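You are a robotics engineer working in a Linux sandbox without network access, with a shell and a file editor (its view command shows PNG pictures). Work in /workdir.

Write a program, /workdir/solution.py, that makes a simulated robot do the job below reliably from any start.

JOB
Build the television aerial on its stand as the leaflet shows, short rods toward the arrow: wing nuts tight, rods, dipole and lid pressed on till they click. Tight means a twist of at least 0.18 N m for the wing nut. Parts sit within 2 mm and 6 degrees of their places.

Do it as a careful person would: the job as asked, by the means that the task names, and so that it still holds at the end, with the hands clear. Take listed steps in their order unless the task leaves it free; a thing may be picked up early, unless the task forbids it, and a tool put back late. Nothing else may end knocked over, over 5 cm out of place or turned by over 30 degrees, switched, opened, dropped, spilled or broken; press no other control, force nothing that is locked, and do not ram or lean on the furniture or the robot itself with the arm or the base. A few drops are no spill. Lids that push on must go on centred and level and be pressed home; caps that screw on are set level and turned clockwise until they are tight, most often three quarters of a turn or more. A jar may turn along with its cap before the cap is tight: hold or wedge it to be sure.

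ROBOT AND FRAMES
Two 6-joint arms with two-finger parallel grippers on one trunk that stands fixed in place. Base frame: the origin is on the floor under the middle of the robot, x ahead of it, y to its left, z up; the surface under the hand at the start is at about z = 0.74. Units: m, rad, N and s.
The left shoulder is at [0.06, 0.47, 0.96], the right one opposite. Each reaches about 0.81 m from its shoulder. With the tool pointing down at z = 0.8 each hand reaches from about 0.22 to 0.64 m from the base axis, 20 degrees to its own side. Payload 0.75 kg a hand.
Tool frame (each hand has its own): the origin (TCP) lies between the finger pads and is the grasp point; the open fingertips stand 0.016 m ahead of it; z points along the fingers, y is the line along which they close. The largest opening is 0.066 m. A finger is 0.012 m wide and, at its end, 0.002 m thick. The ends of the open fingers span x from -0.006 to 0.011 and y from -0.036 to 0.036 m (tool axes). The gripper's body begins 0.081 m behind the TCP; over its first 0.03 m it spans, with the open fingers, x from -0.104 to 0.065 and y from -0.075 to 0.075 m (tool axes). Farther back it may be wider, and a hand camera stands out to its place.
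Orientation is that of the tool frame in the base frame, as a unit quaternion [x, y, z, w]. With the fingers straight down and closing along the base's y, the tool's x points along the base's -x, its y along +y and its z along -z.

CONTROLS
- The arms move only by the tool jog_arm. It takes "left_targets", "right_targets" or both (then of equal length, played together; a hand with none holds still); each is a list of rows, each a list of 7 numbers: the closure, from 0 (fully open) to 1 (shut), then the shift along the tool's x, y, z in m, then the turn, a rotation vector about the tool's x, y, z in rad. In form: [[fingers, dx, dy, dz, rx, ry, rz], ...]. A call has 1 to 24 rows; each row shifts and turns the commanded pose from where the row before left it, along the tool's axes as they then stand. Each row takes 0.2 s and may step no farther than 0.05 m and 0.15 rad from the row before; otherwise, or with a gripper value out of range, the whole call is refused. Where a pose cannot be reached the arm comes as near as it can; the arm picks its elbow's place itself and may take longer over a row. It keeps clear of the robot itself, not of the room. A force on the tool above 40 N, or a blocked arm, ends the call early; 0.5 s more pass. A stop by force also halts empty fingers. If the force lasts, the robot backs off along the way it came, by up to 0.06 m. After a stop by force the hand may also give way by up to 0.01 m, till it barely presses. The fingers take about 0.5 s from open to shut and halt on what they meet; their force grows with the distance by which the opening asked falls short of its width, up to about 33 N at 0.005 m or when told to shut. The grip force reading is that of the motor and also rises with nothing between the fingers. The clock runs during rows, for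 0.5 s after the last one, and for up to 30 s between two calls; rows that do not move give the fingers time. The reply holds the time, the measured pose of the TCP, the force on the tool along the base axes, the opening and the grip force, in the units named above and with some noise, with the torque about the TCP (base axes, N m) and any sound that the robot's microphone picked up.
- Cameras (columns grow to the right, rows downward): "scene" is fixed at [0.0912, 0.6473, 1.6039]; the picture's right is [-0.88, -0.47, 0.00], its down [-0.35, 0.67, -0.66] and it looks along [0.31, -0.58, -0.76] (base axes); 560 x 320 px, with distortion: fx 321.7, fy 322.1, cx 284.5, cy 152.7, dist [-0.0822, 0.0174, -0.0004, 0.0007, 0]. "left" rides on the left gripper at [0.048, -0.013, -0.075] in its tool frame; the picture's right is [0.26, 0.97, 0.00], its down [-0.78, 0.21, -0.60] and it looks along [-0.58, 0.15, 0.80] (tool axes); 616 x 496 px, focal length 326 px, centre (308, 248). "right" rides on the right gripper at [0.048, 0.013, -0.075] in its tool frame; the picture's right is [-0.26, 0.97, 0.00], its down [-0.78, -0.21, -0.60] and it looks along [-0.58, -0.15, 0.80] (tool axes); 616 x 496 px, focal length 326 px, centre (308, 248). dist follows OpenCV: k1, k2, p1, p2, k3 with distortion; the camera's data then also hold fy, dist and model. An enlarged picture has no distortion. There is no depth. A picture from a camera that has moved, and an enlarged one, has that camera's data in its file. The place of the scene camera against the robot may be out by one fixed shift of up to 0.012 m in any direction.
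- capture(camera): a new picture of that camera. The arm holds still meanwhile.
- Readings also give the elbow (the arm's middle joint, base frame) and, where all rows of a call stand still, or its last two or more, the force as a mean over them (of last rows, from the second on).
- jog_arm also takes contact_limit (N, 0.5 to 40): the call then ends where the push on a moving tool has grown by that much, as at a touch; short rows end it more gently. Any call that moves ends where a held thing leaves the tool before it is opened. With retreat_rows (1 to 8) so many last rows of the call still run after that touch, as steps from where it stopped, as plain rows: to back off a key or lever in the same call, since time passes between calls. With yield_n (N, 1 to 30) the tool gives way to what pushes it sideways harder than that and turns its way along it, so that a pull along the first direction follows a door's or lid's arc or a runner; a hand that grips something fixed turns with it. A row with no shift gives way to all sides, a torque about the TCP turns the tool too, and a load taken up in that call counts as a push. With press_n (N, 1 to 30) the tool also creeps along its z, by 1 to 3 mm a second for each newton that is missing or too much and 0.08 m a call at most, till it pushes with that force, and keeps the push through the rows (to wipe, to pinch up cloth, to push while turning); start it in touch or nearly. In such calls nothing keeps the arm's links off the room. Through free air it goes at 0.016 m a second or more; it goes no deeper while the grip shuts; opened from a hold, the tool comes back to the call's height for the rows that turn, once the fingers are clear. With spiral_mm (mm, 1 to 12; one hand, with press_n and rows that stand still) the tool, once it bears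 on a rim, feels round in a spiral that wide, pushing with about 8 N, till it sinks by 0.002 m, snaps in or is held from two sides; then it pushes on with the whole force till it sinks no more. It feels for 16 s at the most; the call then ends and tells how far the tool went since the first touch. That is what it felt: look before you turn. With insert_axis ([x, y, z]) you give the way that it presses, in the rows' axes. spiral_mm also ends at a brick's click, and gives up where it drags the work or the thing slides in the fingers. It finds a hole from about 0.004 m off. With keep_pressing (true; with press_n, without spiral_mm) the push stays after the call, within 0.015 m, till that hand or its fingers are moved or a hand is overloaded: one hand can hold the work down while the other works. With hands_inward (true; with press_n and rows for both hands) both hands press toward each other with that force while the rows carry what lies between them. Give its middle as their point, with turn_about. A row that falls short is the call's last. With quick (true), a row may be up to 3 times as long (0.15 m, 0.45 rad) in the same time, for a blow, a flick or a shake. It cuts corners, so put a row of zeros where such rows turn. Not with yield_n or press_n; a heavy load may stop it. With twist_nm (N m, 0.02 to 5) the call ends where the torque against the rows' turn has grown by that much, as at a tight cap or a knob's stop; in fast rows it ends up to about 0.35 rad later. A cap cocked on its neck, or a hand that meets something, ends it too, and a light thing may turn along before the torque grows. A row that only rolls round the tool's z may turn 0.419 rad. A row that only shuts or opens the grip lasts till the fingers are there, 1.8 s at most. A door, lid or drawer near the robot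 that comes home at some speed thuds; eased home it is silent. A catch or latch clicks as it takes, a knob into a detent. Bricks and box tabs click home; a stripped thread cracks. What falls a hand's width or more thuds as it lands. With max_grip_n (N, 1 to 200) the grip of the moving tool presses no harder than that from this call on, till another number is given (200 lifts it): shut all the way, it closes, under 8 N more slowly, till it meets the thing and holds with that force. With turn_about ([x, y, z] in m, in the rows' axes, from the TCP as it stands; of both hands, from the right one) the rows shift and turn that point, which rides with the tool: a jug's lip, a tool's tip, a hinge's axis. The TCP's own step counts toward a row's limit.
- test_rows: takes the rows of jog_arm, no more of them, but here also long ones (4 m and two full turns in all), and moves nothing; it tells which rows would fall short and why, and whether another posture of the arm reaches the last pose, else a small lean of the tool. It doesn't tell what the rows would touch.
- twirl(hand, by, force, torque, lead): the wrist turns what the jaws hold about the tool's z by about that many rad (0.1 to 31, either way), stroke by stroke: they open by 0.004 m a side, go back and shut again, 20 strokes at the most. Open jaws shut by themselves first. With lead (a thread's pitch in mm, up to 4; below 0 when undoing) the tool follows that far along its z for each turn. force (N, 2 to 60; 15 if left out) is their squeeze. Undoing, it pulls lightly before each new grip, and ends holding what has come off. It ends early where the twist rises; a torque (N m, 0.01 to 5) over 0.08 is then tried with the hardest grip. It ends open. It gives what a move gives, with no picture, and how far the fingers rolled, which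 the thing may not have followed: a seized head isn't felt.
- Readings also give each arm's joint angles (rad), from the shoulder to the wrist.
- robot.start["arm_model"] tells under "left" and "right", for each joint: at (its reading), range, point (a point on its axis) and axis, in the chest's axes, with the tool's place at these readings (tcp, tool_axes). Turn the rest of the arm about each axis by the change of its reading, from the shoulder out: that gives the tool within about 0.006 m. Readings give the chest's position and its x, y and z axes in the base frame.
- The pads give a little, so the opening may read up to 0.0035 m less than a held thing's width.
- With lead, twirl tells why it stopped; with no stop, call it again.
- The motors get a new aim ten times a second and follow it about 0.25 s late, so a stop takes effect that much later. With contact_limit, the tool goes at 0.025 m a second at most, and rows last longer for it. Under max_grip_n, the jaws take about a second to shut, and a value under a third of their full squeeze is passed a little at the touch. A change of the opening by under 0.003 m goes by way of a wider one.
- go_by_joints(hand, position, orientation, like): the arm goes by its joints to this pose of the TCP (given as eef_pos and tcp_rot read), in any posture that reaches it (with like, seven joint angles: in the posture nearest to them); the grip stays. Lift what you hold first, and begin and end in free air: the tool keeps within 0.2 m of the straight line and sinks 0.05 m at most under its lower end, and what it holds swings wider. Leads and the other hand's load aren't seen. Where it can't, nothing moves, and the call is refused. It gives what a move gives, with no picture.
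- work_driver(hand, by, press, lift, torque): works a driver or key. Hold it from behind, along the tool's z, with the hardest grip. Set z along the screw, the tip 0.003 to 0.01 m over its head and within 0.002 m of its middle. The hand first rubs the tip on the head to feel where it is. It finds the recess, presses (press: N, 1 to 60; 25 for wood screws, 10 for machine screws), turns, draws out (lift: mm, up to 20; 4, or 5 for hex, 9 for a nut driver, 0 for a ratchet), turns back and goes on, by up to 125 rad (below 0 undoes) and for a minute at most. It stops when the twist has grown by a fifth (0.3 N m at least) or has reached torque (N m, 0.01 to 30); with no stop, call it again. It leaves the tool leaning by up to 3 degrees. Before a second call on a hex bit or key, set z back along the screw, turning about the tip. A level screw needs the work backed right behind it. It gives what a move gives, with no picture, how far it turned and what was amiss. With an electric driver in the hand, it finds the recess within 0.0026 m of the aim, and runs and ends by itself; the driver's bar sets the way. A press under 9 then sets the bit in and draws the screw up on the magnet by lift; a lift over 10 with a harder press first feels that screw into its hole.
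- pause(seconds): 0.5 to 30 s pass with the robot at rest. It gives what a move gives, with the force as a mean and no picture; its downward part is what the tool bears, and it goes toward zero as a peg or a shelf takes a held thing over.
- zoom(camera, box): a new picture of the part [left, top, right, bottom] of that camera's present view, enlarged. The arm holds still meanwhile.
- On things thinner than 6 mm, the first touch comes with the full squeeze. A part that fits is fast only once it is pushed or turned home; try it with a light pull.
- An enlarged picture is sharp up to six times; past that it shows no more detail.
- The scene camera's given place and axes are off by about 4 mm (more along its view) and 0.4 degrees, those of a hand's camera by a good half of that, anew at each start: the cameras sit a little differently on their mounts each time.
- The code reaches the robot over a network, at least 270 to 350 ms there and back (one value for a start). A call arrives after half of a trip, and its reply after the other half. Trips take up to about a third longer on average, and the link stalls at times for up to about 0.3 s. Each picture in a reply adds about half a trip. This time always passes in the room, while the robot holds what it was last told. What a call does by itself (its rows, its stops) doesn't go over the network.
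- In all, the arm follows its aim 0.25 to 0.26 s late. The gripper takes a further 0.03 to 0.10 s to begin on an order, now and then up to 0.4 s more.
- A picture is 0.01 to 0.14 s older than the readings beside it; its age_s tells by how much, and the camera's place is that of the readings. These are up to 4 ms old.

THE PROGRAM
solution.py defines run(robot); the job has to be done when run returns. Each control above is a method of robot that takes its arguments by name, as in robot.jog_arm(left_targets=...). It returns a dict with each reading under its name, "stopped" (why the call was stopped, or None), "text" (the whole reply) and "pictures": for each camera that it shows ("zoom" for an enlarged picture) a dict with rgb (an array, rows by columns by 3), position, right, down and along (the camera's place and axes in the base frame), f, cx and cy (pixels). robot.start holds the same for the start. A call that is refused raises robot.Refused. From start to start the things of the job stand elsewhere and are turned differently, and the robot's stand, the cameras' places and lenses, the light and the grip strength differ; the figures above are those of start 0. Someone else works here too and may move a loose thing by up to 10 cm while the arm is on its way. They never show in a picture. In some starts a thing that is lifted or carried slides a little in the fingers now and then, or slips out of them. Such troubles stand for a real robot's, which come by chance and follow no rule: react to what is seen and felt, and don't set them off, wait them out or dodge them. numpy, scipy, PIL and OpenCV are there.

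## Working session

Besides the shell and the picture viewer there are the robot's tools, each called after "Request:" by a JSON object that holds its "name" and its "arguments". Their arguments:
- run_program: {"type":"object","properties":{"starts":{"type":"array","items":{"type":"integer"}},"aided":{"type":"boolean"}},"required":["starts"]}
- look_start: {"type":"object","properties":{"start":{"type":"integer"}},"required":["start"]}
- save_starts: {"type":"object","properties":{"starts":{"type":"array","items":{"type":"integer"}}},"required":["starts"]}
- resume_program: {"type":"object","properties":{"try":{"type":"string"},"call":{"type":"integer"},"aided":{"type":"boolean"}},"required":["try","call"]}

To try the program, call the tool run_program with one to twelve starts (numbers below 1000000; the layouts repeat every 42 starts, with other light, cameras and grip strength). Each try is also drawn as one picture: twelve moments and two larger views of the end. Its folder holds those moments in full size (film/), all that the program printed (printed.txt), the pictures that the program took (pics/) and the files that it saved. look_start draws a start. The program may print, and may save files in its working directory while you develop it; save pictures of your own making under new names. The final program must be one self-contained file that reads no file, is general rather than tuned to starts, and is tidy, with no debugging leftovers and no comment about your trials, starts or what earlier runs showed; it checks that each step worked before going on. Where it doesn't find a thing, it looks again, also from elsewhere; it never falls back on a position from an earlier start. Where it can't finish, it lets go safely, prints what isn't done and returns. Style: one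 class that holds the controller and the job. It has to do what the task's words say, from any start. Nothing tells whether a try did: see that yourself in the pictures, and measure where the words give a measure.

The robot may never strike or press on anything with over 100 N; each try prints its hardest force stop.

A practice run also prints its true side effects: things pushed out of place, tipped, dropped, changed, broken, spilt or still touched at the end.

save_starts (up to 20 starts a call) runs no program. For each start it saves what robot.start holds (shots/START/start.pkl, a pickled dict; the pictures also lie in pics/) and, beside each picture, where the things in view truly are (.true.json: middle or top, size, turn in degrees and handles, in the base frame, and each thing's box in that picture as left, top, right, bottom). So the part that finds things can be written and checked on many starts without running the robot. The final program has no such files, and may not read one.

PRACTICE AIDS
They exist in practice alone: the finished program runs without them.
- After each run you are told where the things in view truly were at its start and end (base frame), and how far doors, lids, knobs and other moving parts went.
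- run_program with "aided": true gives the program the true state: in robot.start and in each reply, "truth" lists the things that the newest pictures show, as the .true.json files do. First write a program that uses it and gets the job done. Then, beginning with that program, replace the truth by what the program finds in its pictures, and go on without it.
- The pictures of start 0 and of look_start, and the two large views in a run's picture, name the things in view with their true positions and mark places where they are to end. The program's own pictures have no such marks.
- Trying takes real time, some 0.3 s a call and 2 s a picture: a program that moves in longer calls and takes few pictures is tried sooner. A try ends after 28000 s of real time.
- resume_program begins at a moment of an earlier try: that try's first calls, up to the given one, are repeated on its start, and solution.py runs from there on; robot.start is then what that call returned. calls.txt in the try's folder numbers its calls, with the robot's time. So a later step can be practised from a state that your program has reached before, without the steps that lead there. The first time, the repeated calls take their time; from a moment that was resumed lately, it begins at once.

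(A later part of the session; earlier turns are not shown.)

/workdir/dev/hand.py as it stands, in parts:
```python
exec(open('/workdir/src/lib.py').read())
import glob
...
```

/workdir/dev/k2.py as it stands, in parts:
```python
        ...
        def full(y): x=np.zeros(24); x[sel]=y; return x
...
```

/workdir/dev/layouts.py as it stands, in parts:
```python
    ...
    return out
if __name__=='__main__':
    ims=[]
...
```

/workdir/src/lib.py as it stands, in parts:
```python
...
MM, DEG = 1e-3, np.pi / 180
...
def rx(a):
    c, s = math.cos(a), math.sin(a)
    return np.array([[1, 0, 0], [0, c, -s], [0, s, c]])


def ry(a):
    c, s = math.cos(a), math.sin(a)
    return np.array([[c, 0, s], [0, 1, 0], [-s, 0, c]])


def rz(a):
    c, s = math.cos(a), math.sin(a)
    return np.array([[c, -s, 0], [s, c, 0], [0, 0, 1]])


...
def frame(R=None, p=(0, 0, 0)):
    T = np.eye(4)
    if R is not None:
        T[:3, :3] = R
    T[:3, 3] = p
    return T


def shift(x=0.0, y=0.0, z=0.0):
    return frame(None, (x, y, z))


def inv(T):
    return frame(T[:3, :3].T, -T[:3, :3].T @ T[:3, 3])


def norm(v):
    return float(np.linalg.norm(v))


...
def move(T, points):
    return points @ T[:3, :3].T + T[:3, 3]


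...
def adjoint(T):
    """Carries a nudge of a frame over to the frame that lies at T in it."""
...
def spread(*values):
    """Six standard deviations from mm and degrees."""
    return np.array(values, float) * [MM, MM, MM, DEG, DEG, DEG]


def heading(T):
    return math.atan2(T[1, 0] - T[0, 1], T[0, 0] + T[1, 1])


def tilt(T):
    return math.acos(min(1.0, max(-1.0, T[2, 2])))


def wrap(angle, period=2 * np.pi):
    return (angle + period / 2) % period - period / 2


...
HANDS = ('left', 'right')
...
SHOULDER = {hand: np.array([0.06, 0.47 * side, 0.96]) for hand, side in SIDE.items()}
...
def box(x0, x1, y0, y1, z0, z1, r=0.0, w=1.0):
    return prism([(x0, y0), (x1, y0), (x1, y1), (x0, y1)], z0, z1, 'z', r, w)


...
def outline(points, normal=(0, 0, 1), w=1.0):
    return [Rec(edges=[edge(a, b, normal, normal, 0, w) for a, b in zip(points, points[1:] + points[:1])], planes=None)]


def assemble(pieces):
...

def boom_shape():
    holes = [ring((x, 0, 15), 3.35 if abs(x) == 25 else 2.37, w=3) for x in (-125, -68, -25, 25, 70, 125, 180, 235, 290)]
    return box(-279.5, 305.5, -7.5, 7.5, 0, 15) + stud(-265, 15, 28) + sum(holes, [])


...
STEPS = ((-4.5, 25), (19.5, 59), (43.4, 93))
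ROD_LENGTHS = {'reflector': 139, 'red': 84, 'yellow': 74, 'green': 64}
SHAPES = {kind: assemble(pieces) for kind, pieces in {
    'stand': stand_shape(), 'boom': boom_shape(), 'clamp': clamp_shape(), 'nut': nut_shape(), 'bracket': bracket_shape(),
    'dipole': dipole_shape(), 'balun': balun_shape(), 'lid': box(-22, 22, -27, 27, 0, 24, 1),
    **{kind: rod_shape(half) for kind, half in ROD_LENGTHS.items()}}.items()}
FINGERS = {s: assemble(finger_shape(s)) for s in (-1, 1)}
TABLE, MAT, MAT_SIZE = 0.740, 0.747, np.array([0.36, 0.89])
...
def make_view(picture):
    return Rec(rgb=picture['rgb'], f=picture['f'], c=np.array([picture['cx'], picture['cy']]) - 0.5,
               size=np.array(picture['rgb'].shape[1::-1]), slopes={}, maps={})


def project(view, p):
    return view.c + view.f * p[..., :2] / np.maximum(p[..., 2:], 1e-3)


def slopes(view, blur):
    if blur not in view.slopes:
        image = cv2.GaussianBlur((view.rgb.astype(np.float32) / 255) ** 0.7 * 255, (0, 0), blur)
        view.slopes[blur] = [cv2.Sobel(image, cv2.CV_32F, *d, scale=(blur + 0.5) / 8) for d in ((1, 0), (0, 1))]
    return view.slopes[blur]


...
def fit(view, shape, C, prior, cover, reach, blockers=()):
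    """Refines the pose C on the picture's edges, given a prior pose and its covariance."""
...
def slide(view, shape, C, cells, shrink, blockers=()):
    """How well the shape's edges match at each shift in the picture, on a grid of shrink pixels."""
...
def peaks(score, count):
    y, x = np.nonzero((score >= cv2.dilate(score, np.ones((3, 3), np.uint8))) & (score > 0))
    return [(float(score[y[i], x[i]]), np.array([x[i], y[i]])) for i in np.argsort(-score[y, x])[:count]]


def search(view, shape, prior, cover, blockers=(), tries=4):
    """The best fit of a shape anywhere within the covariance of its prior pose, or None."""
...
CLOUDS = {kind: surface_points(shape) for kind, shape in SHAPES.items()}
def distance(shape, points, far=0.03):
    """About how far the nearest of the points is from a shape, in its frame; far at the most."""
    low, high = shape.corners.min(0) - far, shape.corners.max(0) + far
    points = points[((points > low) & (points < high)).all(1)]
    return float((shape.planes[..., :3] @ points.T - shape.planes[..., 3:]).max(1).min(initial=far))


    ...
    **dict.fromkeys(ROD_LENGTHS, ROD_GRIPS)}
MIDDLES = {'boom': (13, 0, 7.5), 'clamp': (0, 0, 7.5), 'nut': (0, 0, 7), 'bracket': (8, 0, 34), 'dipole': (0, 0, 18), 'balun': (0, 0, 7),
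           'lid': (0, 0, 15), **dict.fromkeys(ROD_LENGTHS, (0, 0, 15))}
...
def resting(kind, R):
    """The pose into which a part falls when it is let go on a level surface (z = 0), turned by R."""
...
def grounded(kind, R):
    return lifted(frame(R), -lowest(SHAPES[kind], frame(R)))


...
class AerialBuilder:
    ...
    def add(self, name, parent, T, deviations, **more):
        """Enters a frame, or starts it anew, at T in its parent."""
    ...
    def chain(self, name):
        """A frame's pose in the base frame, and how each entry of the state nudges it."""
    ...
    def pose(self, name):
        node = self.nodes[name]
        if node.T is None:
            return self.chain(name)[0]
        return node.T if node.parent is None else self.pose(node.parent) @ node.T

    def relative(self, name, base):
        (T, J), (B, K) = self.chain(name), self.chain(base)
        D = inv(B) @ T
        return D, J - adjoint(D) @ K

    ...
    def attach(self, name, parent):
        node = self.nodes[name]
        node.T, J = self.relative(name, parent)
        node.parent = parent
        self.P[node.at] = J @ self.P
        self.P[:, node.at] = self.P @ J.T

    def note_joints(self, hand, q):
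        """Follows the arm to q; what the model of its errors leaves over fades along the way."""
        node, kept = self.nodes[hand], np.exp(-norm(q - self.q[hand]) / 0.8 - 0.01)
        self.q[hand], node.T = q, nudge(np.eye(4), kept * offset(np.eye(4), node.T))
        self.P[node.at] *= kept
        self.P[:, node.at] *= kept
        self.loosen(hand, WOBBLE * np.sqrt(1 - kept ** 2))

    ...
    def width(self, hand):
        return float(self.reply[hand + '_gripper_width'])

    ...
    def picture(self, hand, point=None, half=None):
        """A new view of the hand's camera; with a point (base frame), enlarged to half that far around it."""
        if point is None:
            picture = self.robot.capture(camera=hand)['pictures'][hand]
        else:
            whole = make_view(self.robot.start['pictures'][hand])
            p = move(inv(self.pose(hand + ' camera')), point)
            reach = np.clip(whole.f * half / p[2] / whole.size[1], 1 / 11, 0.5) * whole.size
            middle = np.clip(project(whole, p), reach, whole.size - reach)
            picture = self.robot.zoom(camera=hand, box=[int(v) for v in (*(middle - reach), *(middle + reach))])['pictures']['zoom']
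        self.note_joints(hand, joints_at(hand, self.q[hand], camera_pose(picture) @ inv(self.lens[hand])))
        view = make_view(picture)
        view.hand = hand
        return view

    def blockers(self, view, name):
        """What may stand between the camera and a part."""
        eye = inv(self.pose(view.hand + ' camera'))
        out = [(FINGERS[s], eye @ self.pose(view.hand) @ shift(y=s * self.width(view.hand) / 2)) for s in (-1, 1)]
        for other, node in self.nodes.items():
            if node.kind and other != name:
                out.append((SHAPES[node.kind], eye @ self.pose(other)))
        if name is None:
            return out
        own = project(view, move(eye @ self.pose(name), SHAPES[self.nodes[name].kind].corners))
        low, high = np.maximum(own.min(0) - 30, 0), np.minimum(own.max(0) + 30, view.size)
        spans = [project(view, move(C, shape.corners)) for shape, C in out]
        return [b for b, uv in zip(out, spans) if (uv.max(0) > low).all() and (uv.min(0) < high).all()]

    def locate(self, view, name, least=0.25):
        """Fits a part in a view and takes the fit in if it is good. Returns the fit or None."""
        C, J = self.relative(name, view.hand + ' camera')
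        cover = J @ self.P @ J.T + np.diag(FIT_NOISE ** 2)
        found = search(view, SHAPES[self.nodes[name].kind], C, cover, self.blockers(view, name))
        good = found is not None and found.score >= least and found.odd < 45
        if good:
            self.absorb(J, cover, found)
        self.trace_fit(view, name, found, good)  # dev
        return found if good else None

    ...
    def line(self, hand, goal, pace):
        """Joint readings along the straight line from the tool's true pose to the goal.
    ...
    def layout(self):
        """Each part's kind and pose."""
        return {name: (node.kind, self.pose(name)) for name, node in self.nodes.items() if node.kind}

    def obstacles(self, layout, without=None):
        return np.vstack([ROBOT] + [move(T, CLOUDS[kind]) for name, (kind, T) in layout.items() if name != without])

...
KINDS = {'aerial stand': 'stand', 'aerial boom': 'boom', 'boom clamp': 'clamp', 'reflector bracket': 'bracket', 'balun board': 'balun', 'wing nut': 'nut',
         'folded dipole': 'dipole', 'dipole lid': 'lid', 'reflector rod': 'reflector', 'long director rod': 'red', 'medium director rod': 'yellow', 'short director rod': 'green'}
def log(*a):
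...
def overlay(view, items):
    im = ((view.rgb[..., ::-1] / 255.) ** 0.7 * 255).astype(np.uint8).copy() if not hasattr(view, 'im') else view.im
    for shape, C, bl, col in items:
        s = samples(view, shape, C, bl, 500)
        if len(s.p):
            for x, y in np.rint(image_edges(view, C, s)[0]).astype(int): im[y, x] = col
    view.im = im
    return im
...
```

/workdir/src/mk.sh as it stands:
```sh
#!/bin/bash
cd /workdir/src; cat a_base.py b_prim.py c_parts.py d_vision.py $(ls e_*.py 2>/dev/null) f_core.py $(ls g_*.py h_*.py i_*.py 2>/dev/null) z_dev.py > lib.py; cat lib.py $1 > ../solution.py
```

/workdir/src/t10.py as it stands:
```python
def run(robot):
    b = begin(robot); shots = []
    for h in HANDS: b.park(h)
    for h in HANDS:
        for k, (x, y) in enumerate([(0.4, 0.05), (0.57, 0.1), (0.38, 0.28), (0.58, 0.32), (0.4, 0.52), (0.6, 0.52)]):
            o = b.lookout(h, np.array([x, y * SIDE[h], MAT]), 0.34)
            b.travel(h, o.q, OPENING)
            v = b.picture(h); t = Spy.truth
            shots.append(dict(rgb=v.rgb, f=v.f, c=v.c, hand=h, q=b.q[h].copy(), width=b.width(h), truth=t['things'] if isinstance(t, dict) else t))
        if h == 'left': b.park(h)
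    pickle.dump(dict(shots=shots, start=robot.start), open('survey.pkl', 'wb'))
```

View /workdir/tmp/a.png

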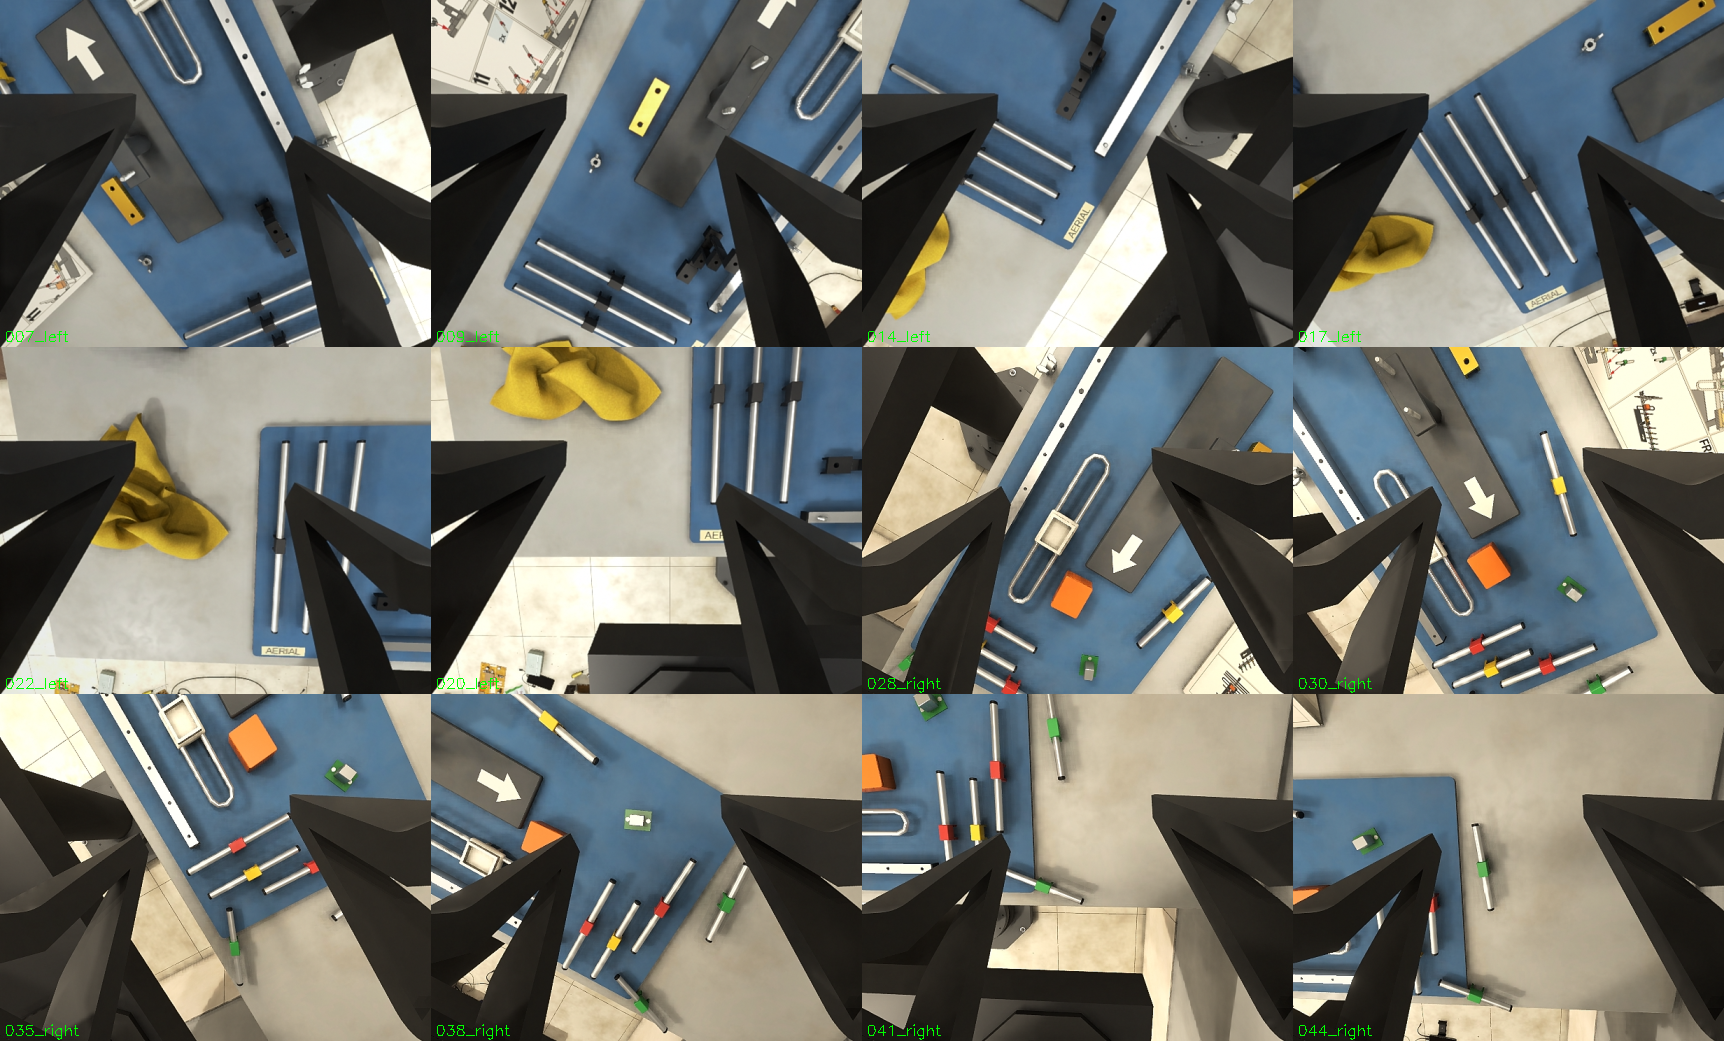

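```bash
cd /workdir; cat > src/e_spot.py <<'E'


# ---------------------------------------------------------------- telling the parts in a picture
def rest_poses(kind):
    """The ways in which a part can lie on a level surface (z = 0), upright first."""
    poses = [grounded(kind, np.eye(3))]
    for R in (rx(1.5), rx(-1.5), ry(1.5), ry(-1.5), ry(0.8), ry(-0.8), rx(3.1)) if kind != 'stand' else ():
        T = resting(kind, R)
        twins = [T[2, :3]] + [T[2, :3] * [-1, -1, 1]] * (kind not in ('boom', 'bracket'))
        if T[2] @ np.append(np.array(MIDDLES[kind]) * MM, 1) < 0.03 and all(U[2, :3] @ up < 0.98 for U in poses for up in twins):
            poses.append(T)
    return poses


def mark(colour, size, yaws, point=None):
    """How a part catches the eye: by a patch of that colour and size (mm). Its turn is then tried in so many steps."""
    return Rec(colour=colour, size=size * MM, yaws=yaws, point=point)


MARKS = {'stand': mark('white', 30, 90, (122, 0, 8.5)), 'boom': mark('long', 15, 2), 'dipole': mark('white', 45, 72),
         'bracket': mark('black', 35, 48), 'lid': mark('orange', 45, 24), 'clamp': mark('yellow', 30, 48), 'balun': mark('green', 30, 24),
         'reflector': mark('black', 17, 72), **{colour: mark(colour, 17, 60) for colour in ('red', 'yellow', 'green')},
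         'nut': mark('busy', 18, 24)}
RESTS = {kind: rest_poses(kind) for kind in MARKS}
HUES = {'red': (-20, 11), 'orange': (11, 33), 'yellow': (31, 68), 'green': (80, 165), 'blue': (192, 232)}


def colour_map(view, colour):
    """From 0 to 1, how far each pixel is of a colour, or busy with edges."""
    if colour not in view.maps:
        hue, saturation, value = cv2.split(cv2.cvtColor(view.rgb.astype(np.float32) / 255, cv2.COLOR_RGB2HSV))
        if colour == 'busy':
            level = np.sqrt(sum((g * g).sum(2) for g in slopes(view, 0.8))) / 25
        elif colour == 'white':
            level = np.minimum((value - 0.45) / 0.35, (0.4 - saturation) / 0.15)
        elif colour == 'black':
            level = np.minimum((0.36 - value) / 0.12, (0.14 - saturation * value) / 0.06)
        else:
            low, high = HUES[colour]
            level = np.minimum((saturation - 0.2) / 0.15, (value - 0.1) / 0.1) * ((hue - low) % 360 < high - low)
        view.maps[colour] = level.clip(0, 1).astype(np.float32)
    return view.maps[colour]


def silhouette(view, bodies, grow=2):
    """Which pixels some shapes cover."""
    mask = np.zeros(view.rgb.shape[:2], np.uint8)
    for shape, C in bodies:
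        for solid in shape.solids:
            corners = move(C, solid.corners)
            if corners[:, 2].max() > 0.01:
                corners[:, 2] = np.maximum(corners[:, 2], 0.01)
                cv2.fillConvexPoly(mask, cv2.convexHull(np.rint(project(view, corners)).astype(np.int32)), 1)
    return cv2.dilate(mask, np.ones((2 * grow + 1,) * 2, np.uint8)) > 0


def on_plane(view, camera, uv, height):
    """Where the rays through pixels meet a level plane."""
    rays = np.c_[(np.reshape(uv, (-1, 2)) - view.c) / view.f, np.ones(np.size(uv) // 2)] @ camera[:3, :3].T
    return camera[:3, 3] + rays * (height - camera[2, 3]) / np.minimum(rays[:, 2:], -0.05)


def within_reach(points):
    return (points[:, 0] > 0.2) & (np.min([np.linalg.norm(points[:, :2] - SHOULDER[hand][:2], axis=1) for hand in HANDS], 0) < 0.8)


def patches(view, camera, mark, free, count):
    """The pixels at the middle of the clearest patches like a mark, in the free part of the picture."""
    sigma = 0.3 * mark.size * view.f / (camera[2, 3] - MAT)
    level = colour_map(view, mark.colour)
    score = cv2.GaussianBlur(level * free, (0, 0), sigma) - cv2.GaussianBlur(level * np.maximum(free, np.float32(0.3)), (0, 0), 2.5 * sigma)
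    found = []
    for value, uv in peaks(score, 60):
        if value > 0.08 and within_reach(on_plane(view, camera, uv, MAT))[0] and all(norm(uv - other) > 3 * sigma for other in found):
            found.append(uv)
    return found[:count]


def along_lines(view, camera, rests, free):
    """Poses of the boom all along the longest straight edges in the free part of the picture."""
    lines = cv2.createLineSegmentDetector().detect(cv2.cvtColor(view.rgb, cv2.COLOR_RGB2GRAY))[0]
    ends = [on_plane(view, camera, line, MAT + 0.015) for line in (() if lines is None else lines[:, 0])
            if free[tuple(np.clip((line[:2] + line[2:]) / 2, 0, view.size - 1).astype(int)[::-1])]]
    groups = []
    for a, b in sorted(ends, key=lambda e: -norm(e[0] - e[1]))[:8]:
        if norm(b - a) > 0.08 and within_reach(np.array([a, b])).all():
            yaw, middle = math.atan2(*(b - a)[1::-1]), np.append((a + b)[:2] / 2, MAT)
            groups.append([frame(rz(yaw + flip), middle) @ shift(x) @ rest for flip in (0, np.pi) for x in np.arange(-0.28, 0.27, 0.03) for rest in rests])
    return groups


def guesses(view, camera, kind, rests, free, count):
    """For each place in a picture that may show such a part, the poses worth trying there."""
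    mark = MARKS[kind]
    if mark.colour == 'long':
        return along_lines(view, camera, rests, free)
    groups = []
    for uv in patches(view, camera, mark, free, count):
        groups.append([])
        for rest in rests:
            point = move(rest, np.array(mark.point or MIDDLES[kind]) * MM)
            place = on_plane(view, camera, uv, MAT + point[2])[0]
            twofold = tilt(rest) < 0.1 and kind not in ('stand', 'bracket')
            groups[-1] += [frame(rz(2 * np.pi * k / mark.yaws), place) @ shift(*-point) @ rest for k in range(mark.yaws // (1 + twofold))]
    return groups


def best_match(view, camera, kind, poses, blockers):
    """The best fit of a part near any of the poses (base frame), or None."""
    eye, shape, ranked = inv(camera), SHAPES[kind], []
    scale = view.f / (camera[2, 3] - MAT)
    shrink = 2 if kind == 'nut' else 3
    cells = int(np.ceil((0.006 + 0.4 * MARKS[kind].size) * scale / shrink)) + 3 * (kind == 'boom')
    for T in poses:
        for value, cell in peaks(slide(view, shape, eye @ T, cells, shrink, blockers), 1):
            middle = move(T, np.array(MARKS[kind].point or MIDDLES[kind]) * MM)
            moved = on_plane(view, camera, project(view, move(eye, middle)) + (cell - cells) * shrink, middle[2])[0] - middle
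            ranked.append((value, shift(*moved) @ T))
    fits = []
    for value, T in sorted(ranked, key=lambda item: -item[0])[:4]:
        A = adjoint(frame(T[:3, :3]))
        fits.append(fit(view, shape, eye @ T, eye @ T, A @ np.diag(spread(10, 10, 8, 5, 5, 5) ** 2) @ A.T, 7, blockers))
    return max(filter(None, fits), key=lambda f: f.score - 0.004 * f.odd, default=None)
E
sed -i "s/^MIDDLES = {'boom'/MIDDLES = {'stand': (0, 0, 10), 'boom'/" src/e_plan.py; ./src/mk.sh t10.py
cat > dev/s1.py <<'E'
import sys
exec(open('/workdir/src/lib.py').read())
def log(*a): pass
AerialBuilder.trace_fit=lambda *a: None
def load(n):
    d=pickle.load(open(f'/workdir/runs/026_start{n}/survey.pkl','rb')); b=AerialBuilder(Rec(start=d['start'])); T=[]
    for t in [t for s in d['shots'] for t in s['truth']]:
        if t['name'] in KINDS and not any(t['name']==y['name'] and norm(np.subtract(t['centre'],y['centre']))<0.01 for y in T): T.append(t)
    return b,d['shots'],T
def show(b,s):
    b.note_joints(s['hand'],s['q']); b.reply={**b.reply,s['hand']+'_gripper_width':s['width']}
    v=make_view(dict(rgb=s['rgb'],f=s['f'],cx=s['c'][0]+.5,cy=s['c'][1]+.5)); v.hand=s['hand']; return v
def centre(kind,T):
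    c=SHAPES[kind].corners; return move(T,(c.min(0)+c.max(0))/2)
if __name__=='__main__':
    print({k:[round(tilt(T)/DEG) for T in v] for k,v in RESTS.items()})
    out=[]
    for n in map(int,sys.argv[2:]):
        b,shots,T=load(n); t0=time.process_time()
        for i,s in enumerate(shots):
            v=show(b,s); cam=b.pose(v.hand+' camera'); bl=b.blockers(v,None); free=~silhouette(v,bl,5)
            for kind in MARKS:
                t1=time.process_time()
                for g in guesses(v,cam,kind,RESTS[kind][:1],free,4):
                    f=best_match(v,cam,kind,g,bl)
                    if f:
                        P=cam@f.C; d=min([(norm((centre(kind,P)-t['centre'])[:2]),abs(wrap(heading(P)-t['yaw']*DEG,np.pi if kind not in('boom','stand','bracket') else 2*np.pi))/DEG,t['tilt']) for t in T if KINDS[t['name']]==kind] or [(9,0,0)])
                        out.append((n,i,kind,f.score,f.odd,f.share,*d,time.process_time()-t1,f.C))
        print(n,len(T),round(time.process_time()-t0),flush=True)
    pickle.dump(out,open(sys.argv[1],'wb'))
E
export OMP_NUM_THREADS=1 OPENBLAS_NUM_THREADS=1; python dev/s1.py tmp/s1a.pkl 0 10 & python dev/s1.py tmp/s1b.pkl 13 16; wait
cat > dev/s2.py <<'E'
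import pickle,numpy as np
o=pickle.load(open('/workdir/tmp/s1a.pkl','rb'))+pickle.load(open('/workdir/tmp/s1b.pkl','rb'))
for k in dict.fromkeys(r[2] for r in o):
    R=[r for r in o if r[2]==k]; good=lambda r:r[6]<0.035 and r[7]<12
    print(k,'TRUE',np.sort([round(r[3]*100) for r in R if good(r)]).tolist(),'FALSE',len([r for r in R if not good(r)]),[(round(r[3]*100),round(r[5],1).item(),r[0],r[1]) for r in sorted([r for r in R if not good(r)],key=lambda r:-r[3])[:5]])
E
python dev/s2.py
```

```text
{'stand': [0], 'boom': [0, 86, 86, 178], 'dipole': [0, 86, 180], 'bracket': [0, 93, 93, 137], 'lid': [0, 90, 90, 180], 'clamp': [0, 90, 180], 'balun': [0, 114, 108, 180], 'reflector': [0, 90, 180], 'red': [0, 90, 180], 'yellow': [0, 90, 180], 'green': [0, 90, 180], 'nut': [0, 90, 178]}
0 16 121
{'stand': [0], 'boom': [0, 86, 86, 178], 'dipole': [0, 86, 180], 'bracket': [0, 93, 93, 137], 'lid': [0, 90, 90, 180], 'clamp': [0, 90, 180], 'balun': [0, 114, 108, 180], 'reflector': [0, 90, 180], 'red': [0, 90, 180], 'yellow': [0, 90, 180], 'green': [0, 90, 180], 'nut': [0, 90, 178]}
13 16 124
10 16 119
16 17 116
stand TRUE [40, 44, 45, 46, 47, 55, 56, 56, 56, 57, 58, 58, 58, 59, 59, 59, 60, 62, 63, 63, 63, 64, 65, 65, 67, 67, 67, 72] FALSE 164 [(80, 0.3, 13, 3), (75, 0.4, 13, 5), (75, 0.4, 13, 5), (69, 0.2, 13, 9), (63, 0.1, 10, 1)]
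boom TRUE [63, 69, 71, 76, 77, 78, 80, 84, 86, 87] FALSE 318 [(87, 0.6, 10, 11), (87, 1.0, 10, 8), (86, 1.0, 10, 8), (86, 0.6, 16, 10), (86, 0.6, 16, 10)]
dipole TRUE [30, 33, 34, 37, 37, 39, 43, 44, 45, 46, 47, 49, 50, 50, 53, 53, 59] FALSE 175 [(34, 0.9, 13, 3), (32, 0.9, 13, 5), (31, 0.8, 13, 3), (30, 1.0, 16, 7), (28, 1.0, 16, 2)]
bracket TRUE [9, 15, 25, 26, 27, 28, 31, 31, 34, 38, 38, 39, 41, 43, 45, 46, 46, 48, 49] FALSE 170 [(37, 1.0, 10, 9), (35, 1.0, 0, 9), (33, 0.2, 0, 10), (30, 0.6, 10, 7), (30, 1.0, 16, 10)]
clamp TRUE [42, 45, 50, 52, 53, 57, 60, 60, 62, 62, 63, 69, 70, 75, 76, 85, 86, 86] FALSE 136 [(88, 0.3, 16, 7), (86, 0.5, 0, 2), (66, 1.0, 16, 2), (66, 1.0, 16, 2), (63, 1.0, 0, 2)]
reflector TRUE [26, 27, 28, 28, 29, 29, 29, 30, 31, 31, 32, 32, 34, 34, 34, 35, 38, 38, 39, 44, 44, 45, 49, 50, 50, 51, 55, 58, 58, 59, 63, 67, 68] FALSE 159 [(61, 1.0, 13, 10), (58, 0.9, 10, 10), (57, 0.9, 13, 11), (54, 0.7, 13, 10), (50, 0.9, 10, 9)]
yellow TRUE [29, 31, 33, 34, 37, 38, 38, 41, 42, 43, 47, 48, 51, 51, 51, 52, 57, 62, 69] FALSE 148 [(72, 1.0, 10, 9), (70, 1.0, 10, 7), (50, 0.5, 10, 0), (48, 1.0, 0, 6), (47, 0.5, 0, 11)]
nut TRUE [32, 35, 37, 39, 40, 40, 41, 41, 42, 43, 43, 46, 46, 48, 48, 49, 49, 52, 52, 53, 53, 54, 59] FALSE 166 [(56, 1.0, 10, 5), (48, 0.1, 16, 4), (42, 1.0, 13, 5), (41, 1.0, 10, 8), (41, 1.0, 10, 1)]
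lid TRUE [57, 60, 61, 64, 65, 66, 67, 67, 68, 69, 69, 70, 70, 73, 74, 74, 75, 78, 79, 80, 85] FALSE 31 [(82, 1.0, 13, 0), (66, 1.0, 0, 5), (64, 1.0, 0, 11), (56, 1.0, 10, 5), (55, 1.0, 0, 9)]
balun TRUE [49, 49, 50, 51, 52, 52, 52, 53, 54, 55, 55, 58, 59, 61, 61, 62, 62, 63, 63, 67, 67] FALSE 29 [(39, 1.0, 16, 6), (29, 1.0, 10, 7), (27, 1.0, 0, 9), (27, 1.0, 10, 10), (27, 1.0, 13, 9)]
green TRUE [] FALSE 75 [(53, 1.0, 0, 11), (52, 1.0, 0, 9), (51, 1.0, 10, 9), (51, 1.0, 10, 11), (48, 1.0, 16, 11)]
red TRUE [30, 31, 32, 33, 35, 37, 40, 40, 43, 44, 46, 46, 46, 47, 47, 48, 49, 50, 52, 54, 55, 56, 61, 61, 61, 62, 66, 68, 68] FALSE 10 [(33, 1.0, 0, 7), (28, 1.0, 16, 1), (21, 1.0, 16, 1), (19, 1.0, 16, 1), (19, 1.0, 16, 9)]
```

```bash
cd /workdir; python - <<'E'
s=open('src/e_spot.py').read()
a=s.index("def mark("); b=s.index("RESTS =")
s=s[:a]+'''def mark(colour, size, count=1, point=None):
    """How a part catches the eye: by a patch of that colour and size (mm), at its middle or at a point."""
    return Rec(colour=colour, size=size * MM, count=count, point=point)


MARKS = {'stand': mark('white', 30, point=(122, 0, 8.5)), 'dipole': mark('white', 45), 'lid': mark('orange', 45), 'clamp': mark('yellow', 30),
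         'boom': mark('long', 15), 'balun': mark('green', 30), **{colour: mark(colour, 17, 2) for colour in ('red', 'yellow', 'green')},
         'bracket': mark('black', 35), 'reflector': mark('black', 17, 3), 'nut': mark('busy', 18, 3)}
TELLING = {**SHAPES, 'boom': assemble(boom_shape(0.05))}
'''+s[b:]
a=s.index("def patches(")
s=s[:a]+'''def patches(view, camera, kind, free):
    """The clearest patches like a part's mark in the free area of a picture: strength, place in the picture and on the table."""
    mark = MARKS[kind]
    if mark.colour == 'long':
        lines = cv2.createLineSegmentDetector().detect(cv2.cvtColor(view.rgb, cv2.COLOR_RGB2GRAY))[0]
        lines = np.zeros((0, 2, 2)) if lines is None else lines.reshape(-1, 2, 2).clip(0, view.size - 1)
        found = [(norm(b - a) / 300, (a + b) / 2) for a, b in lines if free[tuple(((a + b) / 2).astype(int)[::-1])]]
    else:
        sigma, level = 0.3 * mark.size * view.f / (camera[2, 3] - MAT), colour_map(view, mark.colour)
        around = cv2.blur(level * np.maximum(free, np.float32(0.3)), (int(8 * sigma) | 1,) * 2)
        found = peaks(cv2.GaussianBlur(level * free, (0, 0), sigma) - around, 40)
    spots = [Rec(value=value, view=view, uv=uv, place=on_plane(view, camera, uv, MAT + 0.015)[0]) for value, uv in found if value > 0.15]
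    return [spot for spot in spots if within_reach(spot.place[None])[0]]


def bearings(view, camera, uv, radius, free):
    """The three directions on the table in which most edges run around a pixel."""
    (x0, y0), (x1, y1) = np.maximum(uv - radius, 0).astype(int), (uv + radius + 1).astype(int)
    gx, gy = [g[y0:y1, x0:x1].sum(2) * free[y0:y1, x0:x1] for g in slopes(view, 1.5)]
    sizes = np.hypot(gx, gy)
    votes = np.bincount((np.arctan2(gx, -gy) / DEG % 180).astype(int).ravel() % 180, (sizes / (sizes + 30)).ravel() ** 2, 180)
    votes = np.convolve(np.tile(votes, 3), [1, 2, 3, 4, 3, 2, 1], 'same')[170:370].astype(np.float32)
    angles = [(k - 9.5) * DEG for _, (k, _) in peaks(cv2.dilate(votes[None], np.ones((1, 1))), 12) if 10 <= k < 190][:3]
    ways = [np.diff(on_plane(view, camera, [uv, uv + [np.cos(a), np.sin(a)]], MAT), axis=0)[0] for a in angles]
    return [math.atan2(y, x) for x, y, _ in ways]


def guesses(spot, camera, kind, rests, free):
    """The poses worth trying for a part at a spot."""
    mark, view = MARKS[kind], spot.view
    yaws = bearings(view, camera, spot.uv, (0.012 if kind == 'boom' else 0.055) * view.f / (camera[2, 3] - MAT), free)
    yaws = np.arange(6) * np.pi / 12 if kind == 'nut' else yaws[:1 if kind == 'boom' else 3]
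    poses = []
    for rest in rests:
        point = move(rest, np.array(mark.point or MIDDLES[kind]) * MM)
        place = on_plane(view, camera, spot.uv, MAT + point[2])[0]
        quarters = (0, 2) if kind == 'boom' else (0, 1) if tilt(rest) < 0.1 and kind not in ('stand', 'bracket') else range(4)
        poses += [frame(rz(yaw + k * np.pi / 2), place) @ shift(x) @ shift(*-point) @ rest
                  for yaw in yaws for k in quarters for x in (np.arange(-0.28, 0.29, 0.025) if kind == 'boom' else (0,))]
    return poses


def likeness(view, kind, C, free):
    """From 0 to 1, how well the colours of a picture agree with a part at C."""
    colour, shape = MARKS[kind].colour, SHAPES[kind]
    body = [(Rec(solids=shape.solids[:1]) if kind in ROD_LENGTHS else shape, C)]
    inside, around = silhouette(view, body, 0) & free, silhouette(view, body, 8) & ~silhouette(view, body, 3) & free
    if inside.sum() < 10 or around.sum() < 10:
        return 0.5
    if colour in ('white', 'long', 'busy'):
        painted = sum(colour_map(view, hue)[inside].mean() for hue in ('blue', 'yellow', 'red', 'green', 'orange'))
        return float(np.clip(2 - 2.2 * painted, 0, 1))
    level = colour_map(view, colour)
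    return float(np.clip((3 if kind == 'balun' else 2) * (level[inside].mean() - level[around].mean()), 0, 1))


def matches(view, camera, kind, poses, blockers):
    """The poses (base frame) of the best fits of a part near any of the given ones."""
    eye, shape, ranked = inv(camera), TELLING[kind], []
    point, shrink = np.array(MARKS[kind].point or MIDDLES[kind]) * MM, 2 if kind in ('nut', 'boom') else 3
    cells = int(np.ceil((0.008 + 0.35 * MARKS[kind].size) * view.f / (camera[2, 3] - MAT) / shrink))
    for T in poses:
        for value, cell in peaks(slide(view, shape, eye @ T, cells, shrink), 1):
            middle = move(T, point)
            moved = on_plane(view, camera, project(view, move(eye, middle)) + (cell - cells) * shrink, middle[2])[0] - middle
            ranked.append((value, shift(*moved) @ T))
    fits = []
    for value, T in sorted(ranked, key=lambda item: -item[0])[:4]:
        A = adjoint(frame(T[:3, :3]))
        fits.append(fit(view, shape, eye @ T, eye @ T, A @ np.diag(spread(8, 8, 5, 4, 4, 4) ** 2) @ A.T, 7, blockers))
    return [camera @ f.C for f in sorted(filter(None, fits), key=lambda f: 0.004 * f.odd - f.score)[:2] if f.score > 0.2]
'''
open('src/e_spot.py','w').write(s)
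s=open('src/c_parts.py').read()
s=s.replace("def boom_shape():","def boom_shape(sides=1.0):").replace("return box(-279.5, 305.5, -7.5, 7.5, 0, 15) + stud","ends = [outline([(x, -7.5, 15), (x, 7.5, 15)]) for x in (-279.5, 305.5)] if sides < 1 else []\n    return box(-279.5, 305.5, -7.5, 7.5, 0, 15, w=sides) + stud").replace("sum(holes, [])","sum(holes + ends, [])")
open('src/c_parts.py','w').write(s)
s=open('src/f_core.py').read()
s=s.replace('''        view = make_view(picture)
        view.hand = hand
        return view
''','''        return self.view_of(hand, picture)

    def view_of(self, hand, picture):
        view, eye = make_view(picture), inv(self.nodes[hand + ' camera'].T)
        view.hand, view.camera = hand, hand + ' camera'
        view.fingers = [(FINGERS[s], eye @ shift(y=s * self.width(hand) / 2)) for s in (-1, 1)]
        return view
''')
s=s.replace('''        eye = inv(self.pose(view.hand + ' camera'))
        out = [(FINGERS[s], eye @ self.pose(view.hand) @ shift(y=s * self.width(view.hand) / 2)) for s in (-1, 1)]
''','''        eye, out = inv(self.pose(view.camera)), list(view.fingers)
''').replace("C, J = self.relative(name, view.hand + ' camera')","C, J = self.relative(name, view.camera)")
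open('src/f_core.py','w').write(s)
s=open('src/z_dev.py').read()
s=s.replace("inv(self.pose(view.hand + ' camera'))","inv(self.pose(view.camera))")
open('src/z_dev.py','w').write(s)
E
cat > src/h_seek.py <<'E'

    # ---- finding the parts
    def keep(self, view, number):
        """Gives a view a frame of its own, so that it stays of use when the hand has moved on."""
        self.add(f'view {number}', view.camera, np.eye(4), np.full(6, 1e-6))
        view.camera = f'view {number}'
        self.attach(view.camera, None)
        return view

    def enter(self, name, kind, T):
        """Enters a part that lies about at T."""
        self.add(name, None, T, np.ones(6), kind=kind)
        A, at = adjoint(frame(T[:3, :3])), self.nodes[name].at
        self.P[at, at] = A @ np.diag(spread(15, 15, 4, 4, 4, 5) ** 2) @ A.T

    def evidence(self, views, kind, T, seen_in):
        """How far all the views bear out that a part lies at T, as it was seen in one of them."""
        total, (first, K) = 0.0, self.chain(seen_in.camera)
        whole = len(CLOUDS[kind])
        for view in views:
            camera, J = self.chain(view.camera)
            C = inv(camera) @ T
            uv = np.rint(project(view, move(C, CLOUDS[kind]))).astype(int)
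            uv = uv[((uv >= 0) & (uv < view.size)).all(1)]
            shown = view.free[uv[:, 1], uv[:, 0]].sum() / whole
            if shown > 0.3:
                J = adjoint(inv(first) @ T) @ K - adjoint(C) @ J
                A = adjoint(inv(first) @ T) @ adjoint(shift(*-(inv(first) @ T)[:3, 3]) @ inv(first) @ T)
                cover = J @ self.P @ J.T + np.diag(spread(2, 2, 3, 3, 3, 2) ** 2)
                found = search(view, TELLING[kind], C, cover, view.blockers, 2)
                total += shown * ((found.score * likeness(view, kind, found.C, view.free) - 0.004 * found.odd if found else 0) - 0.22)
        return total

    def candidates(self, views, kind):
        """The places at which the views show such a part, each with its evidence."""
        spots, found, tried = [], [], []
        for view in views:
            view.blockers = self.blockers(view, None)
            view.free = ~silhouette(view, view.blockers, 4)
            spots += patches(view, self.pose(view.camera), kind, view.free)
        for spot in sorted(spots, key=lambda spot: -spot.value):
            view, camera = spot.view, self.pose(spot.view.camera)
            near = [other for other in tried if norm(other.place - spot.place) < 0.02]
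            if len(near) > 1 or any(other.view is view for other in near) or len(tried) > 14 + 4 * MARKS[kind].count:
                continue
            if any(f.evidence > 0.35 and distance(SHAPES[kind], move(inv(f.T), spot.place[None])) < 0.015 for f in found):
                continue
            tried.append(spot)
            for rests in (RESTS[kind][:1], RESTS[kind][1:]):
                poses = matches(view, camera, kind, guesses(spot, camera, kind, rests, view.free), view.blockers)
                poses = [T for T in poses if likeness(view, kind, inv(camera) @ T, view.free) > 0.5]
                here = [Rec(T=T, evidence=self.evidence(views, kind, T, view) - 0.05 * (tilt(T) > 0.5)) for T in poses]
                found += here
                if kind != 'nut' and max((f.evidence for f in here), default=0) > 0.5:
                    break
        return sorted(found, key=lambda f: -f.evidence)

    def missing(self, kind):
        names = [kind] if MARKS[kind].count == 1 else [f'{kind} {k + 1}' for k in range(MARKS[kind].count)]
        return [name for name in names if name not in self.nodes or not self.nodes[name].kind]

    def recognise(self, views):
        """Enters those of the missing parts that the views show."""
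        for kind in MARKS:
            names = self.missing(kind)
            options = self.candidates(views, kind) if names else []
            log('candidates', kind, [(round(o.evidence, 2), (o.T[:2, 3] * 1e3).astype(int).tolist(), round(tilt(o.T) / DEG)) for o in options[:8]]) if names else 0  # dev
            for option in options:
                points = self.obstacles(self.layout())
                if names and option.evidence > 0.1 and distance(SHAPES[kind], move(inv(option.T), points)) > -0.0005:
                    name = names.pop(0)
                    self.enter(name, kind, option.T)
                    for view in views:
                        self.locate(view, name, 0.28)
E
./src/mk.sh t10.py
cat > dev/s1.py <<'E'
import sys
exec(open('/workdir/src/lib.py').read())
LOG=[]
def log(*a): LOG.append(' '.join(map(str,a)))
AerialBuilder.trace_fit=lambda *a: None
def load(n):
    d=pickle.load(open(f'/workdir/runs/026_start{n}/survey.pkl','rb')); b=AerialBuilder(Rec(start=d['start'])); T=[]
    for t in [t for s in d['shots'] for t in s['truth']]:
        if t['name'] in KINDS and not any(t['name']==y['name'] and norm(np.subtract(t['centre'],y['centre']))<0.01 for y in T): T.append(t)
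    return b,d['shots'],T
def show(b,s):
    b.note_joints(s['hand'],s['q']); b.reply={**b.reply,s['hand']+'_gripper_width':s['width']}
    return b.view_of(s['hand'],dict(rgb=s['rgb'],f=s['f'],cx=s['c'][0]+.5,cy=s['c'][1]+.5))
def centre(kind,T):
    c=SHAPES[kind].corners; return move(T,(c.min(0)+c.max(0))/2)
if __name__=='__main__':
    for n in map(int,sys.argv[1:]):
        b,shots,T=load(n); t0=time.process_time(); LOG.clear()
        views=[b.keep(show(b,s),i) for i,s in enumerate(shots)]; b.recognise(views); L=b.layout(); bad=[]; errs=[]
        for t in T:
            k=KINDS[t['name']]
            d,P=min([(norm(centre(k,P)-t['centre']),P) for kk,P in L.values() if kk==k] or [(9,np.eye(4))],key=lambda x:x[0])
            yaw=abs(wrap(heading(P)-t['yaw']*DEG,np.pi if k not in('boom','stand','bracket') else 2*np.pi))/DEG
            if d>0.012 or (yaw>8 and t['tilt']<30) or abs(tilt(P)/DEG-t['tilt'])>10: bad.append(f"{k} {t['centre'][:2]} t{t['tilt']}: d{d*1e3:.0f} y{yaw:.0f} t{tilt(P)/DEG:.0f}")
            else: errs.append(d*1e3)
        print(n,f'{time.process_time()-t0:.0f}s found',len(L),f'err {np.mean(errs):.1f} max {np.max(errs):.1f}',bad,[m for k in MARKS for m in b.missing(k)],flush=True)
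        open(f'/workdir/tmp/s1_{n}.log','w').write('\n'.join(LOG))
        ims=[]
        for v in views: ims.append(overlay(v,[(SHAPES[k],inv(b.pose(v.camera))@P,v.fingers,(0,0,255)) for k,P in L.values()]))
        cv2.imwrite(f'/workdir/tmp/s1_{n}.jpg',np.vstack([np.hstack(ims[i:i+4]) for i in (0,4,8)]))
E
export OMP_NUM_THREADS=1 OPENBLAS_NUM_THREADS=1; python dev/s1.py 0 10 & python dev/s1.py 13 16; wait; cat tmp/s1_10.log | cut -c1-220
```

```text
13 182s found 16 err 6.7 max 9.7 ['nut [0.481, 0.584] t14: d247 y68 t1', 'reflector [0.438, 0.544] t0: d1239 y2 t5', 'reflector [0.438, 0.497] t0: d1192 y2 t5', 'reflector [0.566, 0.441] t0: d1130 y2 t5'] ['reflector 2', 'reflector 3', 'nut 3']
0 192s found 17 err 11.1 max 11.9 ['stand [0.506, -0.027] t0: d12 y1 t0', 'clamp [0.596, -0.014] t0: d13 y1 t2', 'bracket [0.404, 0.19] t0: d13 y1 t0', 'nut [0.638, 0.113] t0: d15 y1 t2', 'nut [0.574, 0.254] t0: d15 y2 t3', 'nut [0.391, 0.447] t90: d14 y22 t93', 'dipole [0.399, -0.17] t0: d17 y1 t2', 'reflector [0.497, 0.393] t0: d105 y1 t7', 'reflector [0.497, 0.346] t0: d59 y1 t7', 'reflector [0.496, 0.299] t0: d15 y1 t7', 'red [0.643, -0.527] t0: d14 y1 t1'] ['reflector 2', 'reflector 3']
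16 177s found 18 err 7.9 max 11.6 ['reflector [0.495, 0.335] t0: d54 y1 t1', 'red [0.5, -0.654] t0: d20 y2 t10', 'yellow [0.453, -0.458] t0: d17 y4 t3'] ['reflector 3']
10 168s found 17 err 7.7 max 11.0 ['nut [0.286, 0.152] t42: d323 y82 t2', 'nut [0.276, 0.06] t90: d355 y11 t2', 'reflector [0.495, 0.388] t0: d42 y0 t2', 'yellow [0.39, -0.358] t0: d47 y0 t2'] ['nut 2', 'nut 3']
candidates stand [(np.float64(0.97), [502, 8], 3), (np.float64(0.95), [502, 8], 3), (np.float64(0.17), [294, 133], 8), (np.float64(0.17), [281, 62], 3), (np.float64(0.16), [304, 41], 3), (np.float64(0.15), [248, 457], 2)
candidates dipole [(np.float64(1.06), [400, -128], 1), (np.float64(1.06), [400, -128], 1), (np.float64(0.04), [633, -172], 80), (np.float64(0.03), [633, -156], 78), (np.float64(-0.03), [634, 86], 75), (np.float64(-0.03),
candidates lid [(np.float64(1.12), [460, -198], 17), (np.float64(0.88), [460, -198], 17), (-0.05, [733, 833], 90), (-0.05, [733, 832], 180)]
candidates clamp [(np.float64(1.46), [579, 86], 4), (np.float64(1.45), [579, 86], 4), (np.float64(0.03), [751, -253], 6), (np.float64(-0.0), [608, 614], 11), (np.float64(-0.0), [205, 781], 91), (np.float64(-0.01), [611, 
candidates boom [(np.float64(1.07), [326, 30], 9), (np.float64(0.53), [326, 30], 9), (np.float64(0.38), [288, -166], 94), (np.float64(0.32), [256, 631], 102), (np.float64(0.25), [256, 731], 102), (np.float64(0.19), [663,
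candidates balun [(np.float64(1.94), [556, -299], 1), (np.float64(1.92), [556, -299], 1), (np.float64(-0.06), [520, -484], 107), (np.float64(-0.12), [309, -443], 108), (np.float64(-0.23), [304, -449], 5), (np.float64(-0.
candidates red [(np.float64(1.46), [462, -391], 0), (np.float64(1.39), [379, -310], 1), (np.float64(1.37), [380, -309], 2)]
candidates yellow [(np.float64(1.18), [380, -351], 4), (np.float64(1.06), [611, -141], 5), (np.float64(-0.24), [220, 646], 3), (np.float64(-0.27), [209, 647], 173), (np.float64(-0.27), [210, 647], 176), (np.float64(-0.27
candidates green [(np.float64(0.94), [300, -451], 1), (np.float64(0.36), [516, -468], 13), (np.float64(0.34), [516, -472], 169), (np.float64(0.26), [512, -453], 101), (np.float64(-0.29), [292, -450], 1)]
candidates bracket [(np.float64(0.51), [400, 227], 3), (0.0, [635, -782], 7), (-0.05, [594, -768], 94), (np.float64(-0.57), [193, -379], 10), (np.float64(-0.58), [195, -380], 12), (np.float64(-0.59), [400, 301], 3), (np.
candidates reflector [(np.float64(0.69), [490, 437], 1), (np.float64(0.54), [494, 349], 0), (np.float64(0.42), [490, 394], 1), (np.float64(0.3), [490, 411], 90), (np.float64(0.22), [491, 380], 90), (np.float64(0.0), [265
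candidates nut [(np.float64(0.65), [608, 190], 6), (np.float64(0.33), [608, 189], 4), (np.float64(0.25), [606, 186], 180), (np.float64(0.21), [606, 186], 177), (np.float64(0.07), [309, 386], 91), (np.float64(0.05), [784,
```

```bash
cd /workdir; export OMP_NUM_THREADS=1 OPENBLAS_NUM_THREADS=1; python -m cProfile -o tmp/prof dev/s1.py 13 >/dev/null; python - <<'E'
import pstats
p=pstats.Stats('/workdir/tmp/prof'); 
rows=sorted(p.stats.items(),key=lambda kv:-kv[1][3])[:26]
for (f,l,n),(cc,nc,tt,ct,_) in rows: print(f'{n[:40]:40s} {nc:7d} own {tt:6.1f} cum {ct:6.1f}')
E
grep -E "refl|nut" tmp/s1_13.log | sed 's/np.float64//g' | cut -c1-260
```

```text
<built-in method builtins.exec>              378 own    0.1 cum  168.3
<module>                                       1 own    0.0 cum  168.3
recognise                                      1 own    0.0 cum  164.9
candidates                                    12 own    0.1 cum  159.9
evidence                                     266 own    0.4 cum   90.2
search                                      1037 own    0.5 cum   90.0
fit                                         3913 own    7.8 cum   86.6
samples                                    23927 own   15.5 cum   80.5
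matches                                      365 own    0.5 cum   63.0
slide                                      12830 own   16.0 cum   55.9
hidden                                    151406 own   23.1 cum   29.5
<method 'reduce' of 'numpy.ufunc' object 1168203 own   19.8 cum   19.8
crossings                                   9864 own    5.8 cum   15.6
edge_points                                23927 own    4.6 cum   11.9
image_edges                                23719 own    2.4 cum   11.7
norm                                      192300 own    2.9 cum    9.7
cross                                      48068 own    2.3 cum    7.2
<method 'sum' of 'numpy.ndarray' objects  385437 own    0.6 cum    7.0
_sum                                      385437 own    0.3 cum    6.3
likeness                                    1266 own    0.6 cum    5.5
move                                      400101 own    5.5 cum    5.5
__getitem__                               108042 own    4.1 cum    5.3
inv                                       173837 own    2.5 cum    5.0
project                                   107754 own    4.9 cum    4.9
locate                                       192 own    0.0 cum    4.9
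moveaxis                                  144228 own    1.2 cum    4.3
candidates reflector [((0.18), [564, -684], 3), ((0.16), [540, -685], 4), ((0.15), [547, -670], 83), ((0.14), [490, -685], 4), ((0.14), [767, -685], 1), ((0.14), [450, -686], 2), ((0.13), [567, -687], 176), ((0.12), [489, -670], 84)]
candidates nut [((1.31), [535, 163], 1), ((1.31), [536, 164], 2), ((1.22), [489, 337], 5), ((1.2), [489, 337], 6), ((0.54), [534, 162], 178), ((0.5), [491, 337], 169), ((0.43), [493, 337], 177), ((0.41), [534, 162], 178)]
```

```bash
cd /workdir; cat > dev/s3.py <<'E'
exec(open('/workdir/dev/s1.py').read().split("if __name__")[0])
ims=[]
for n in (13,0,16,10,1,19):
    b,shots,T=load(n); v=show(b,shots[3]); cam=b.pose(v.camera); free=~silhouette(v,v.fingers,4)
    im=v.rgb[...,::-1].copy(); sp=patches(v,cam,'reflector',free)
    for s in sp: cv2.putText(im,f'{s.value:.2f}',tuple(s.uv.tolist()),0,.45,(0,0,255),1)
    for t in T:
        if 'reflector r' in t['name']:
            u=project(v,move(inv(cam),np.array(t['centre']))).astype(int); cv2.circle(im,tuple(u.tolist()),3,(0,255,0),1)
    ims.append(np.hstack([im[:400,100:560],cv2.cvtColor((colour_map(v,'black')*free*255).astype(np.uint8),8)[:400,100:560]])[::1,::1])
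cv2.imwrite('/workdir/tmp/a.png',cv2.resize(np.vstack([np.hstack(ims[i:i+2]) for i in (0,2,4)]),None,fx=.8,fy=.8,interpolation=cv2.INTER_AREA))
E
rm tmp/a.png; python dev/s3.py
```

```text
(no output)
```

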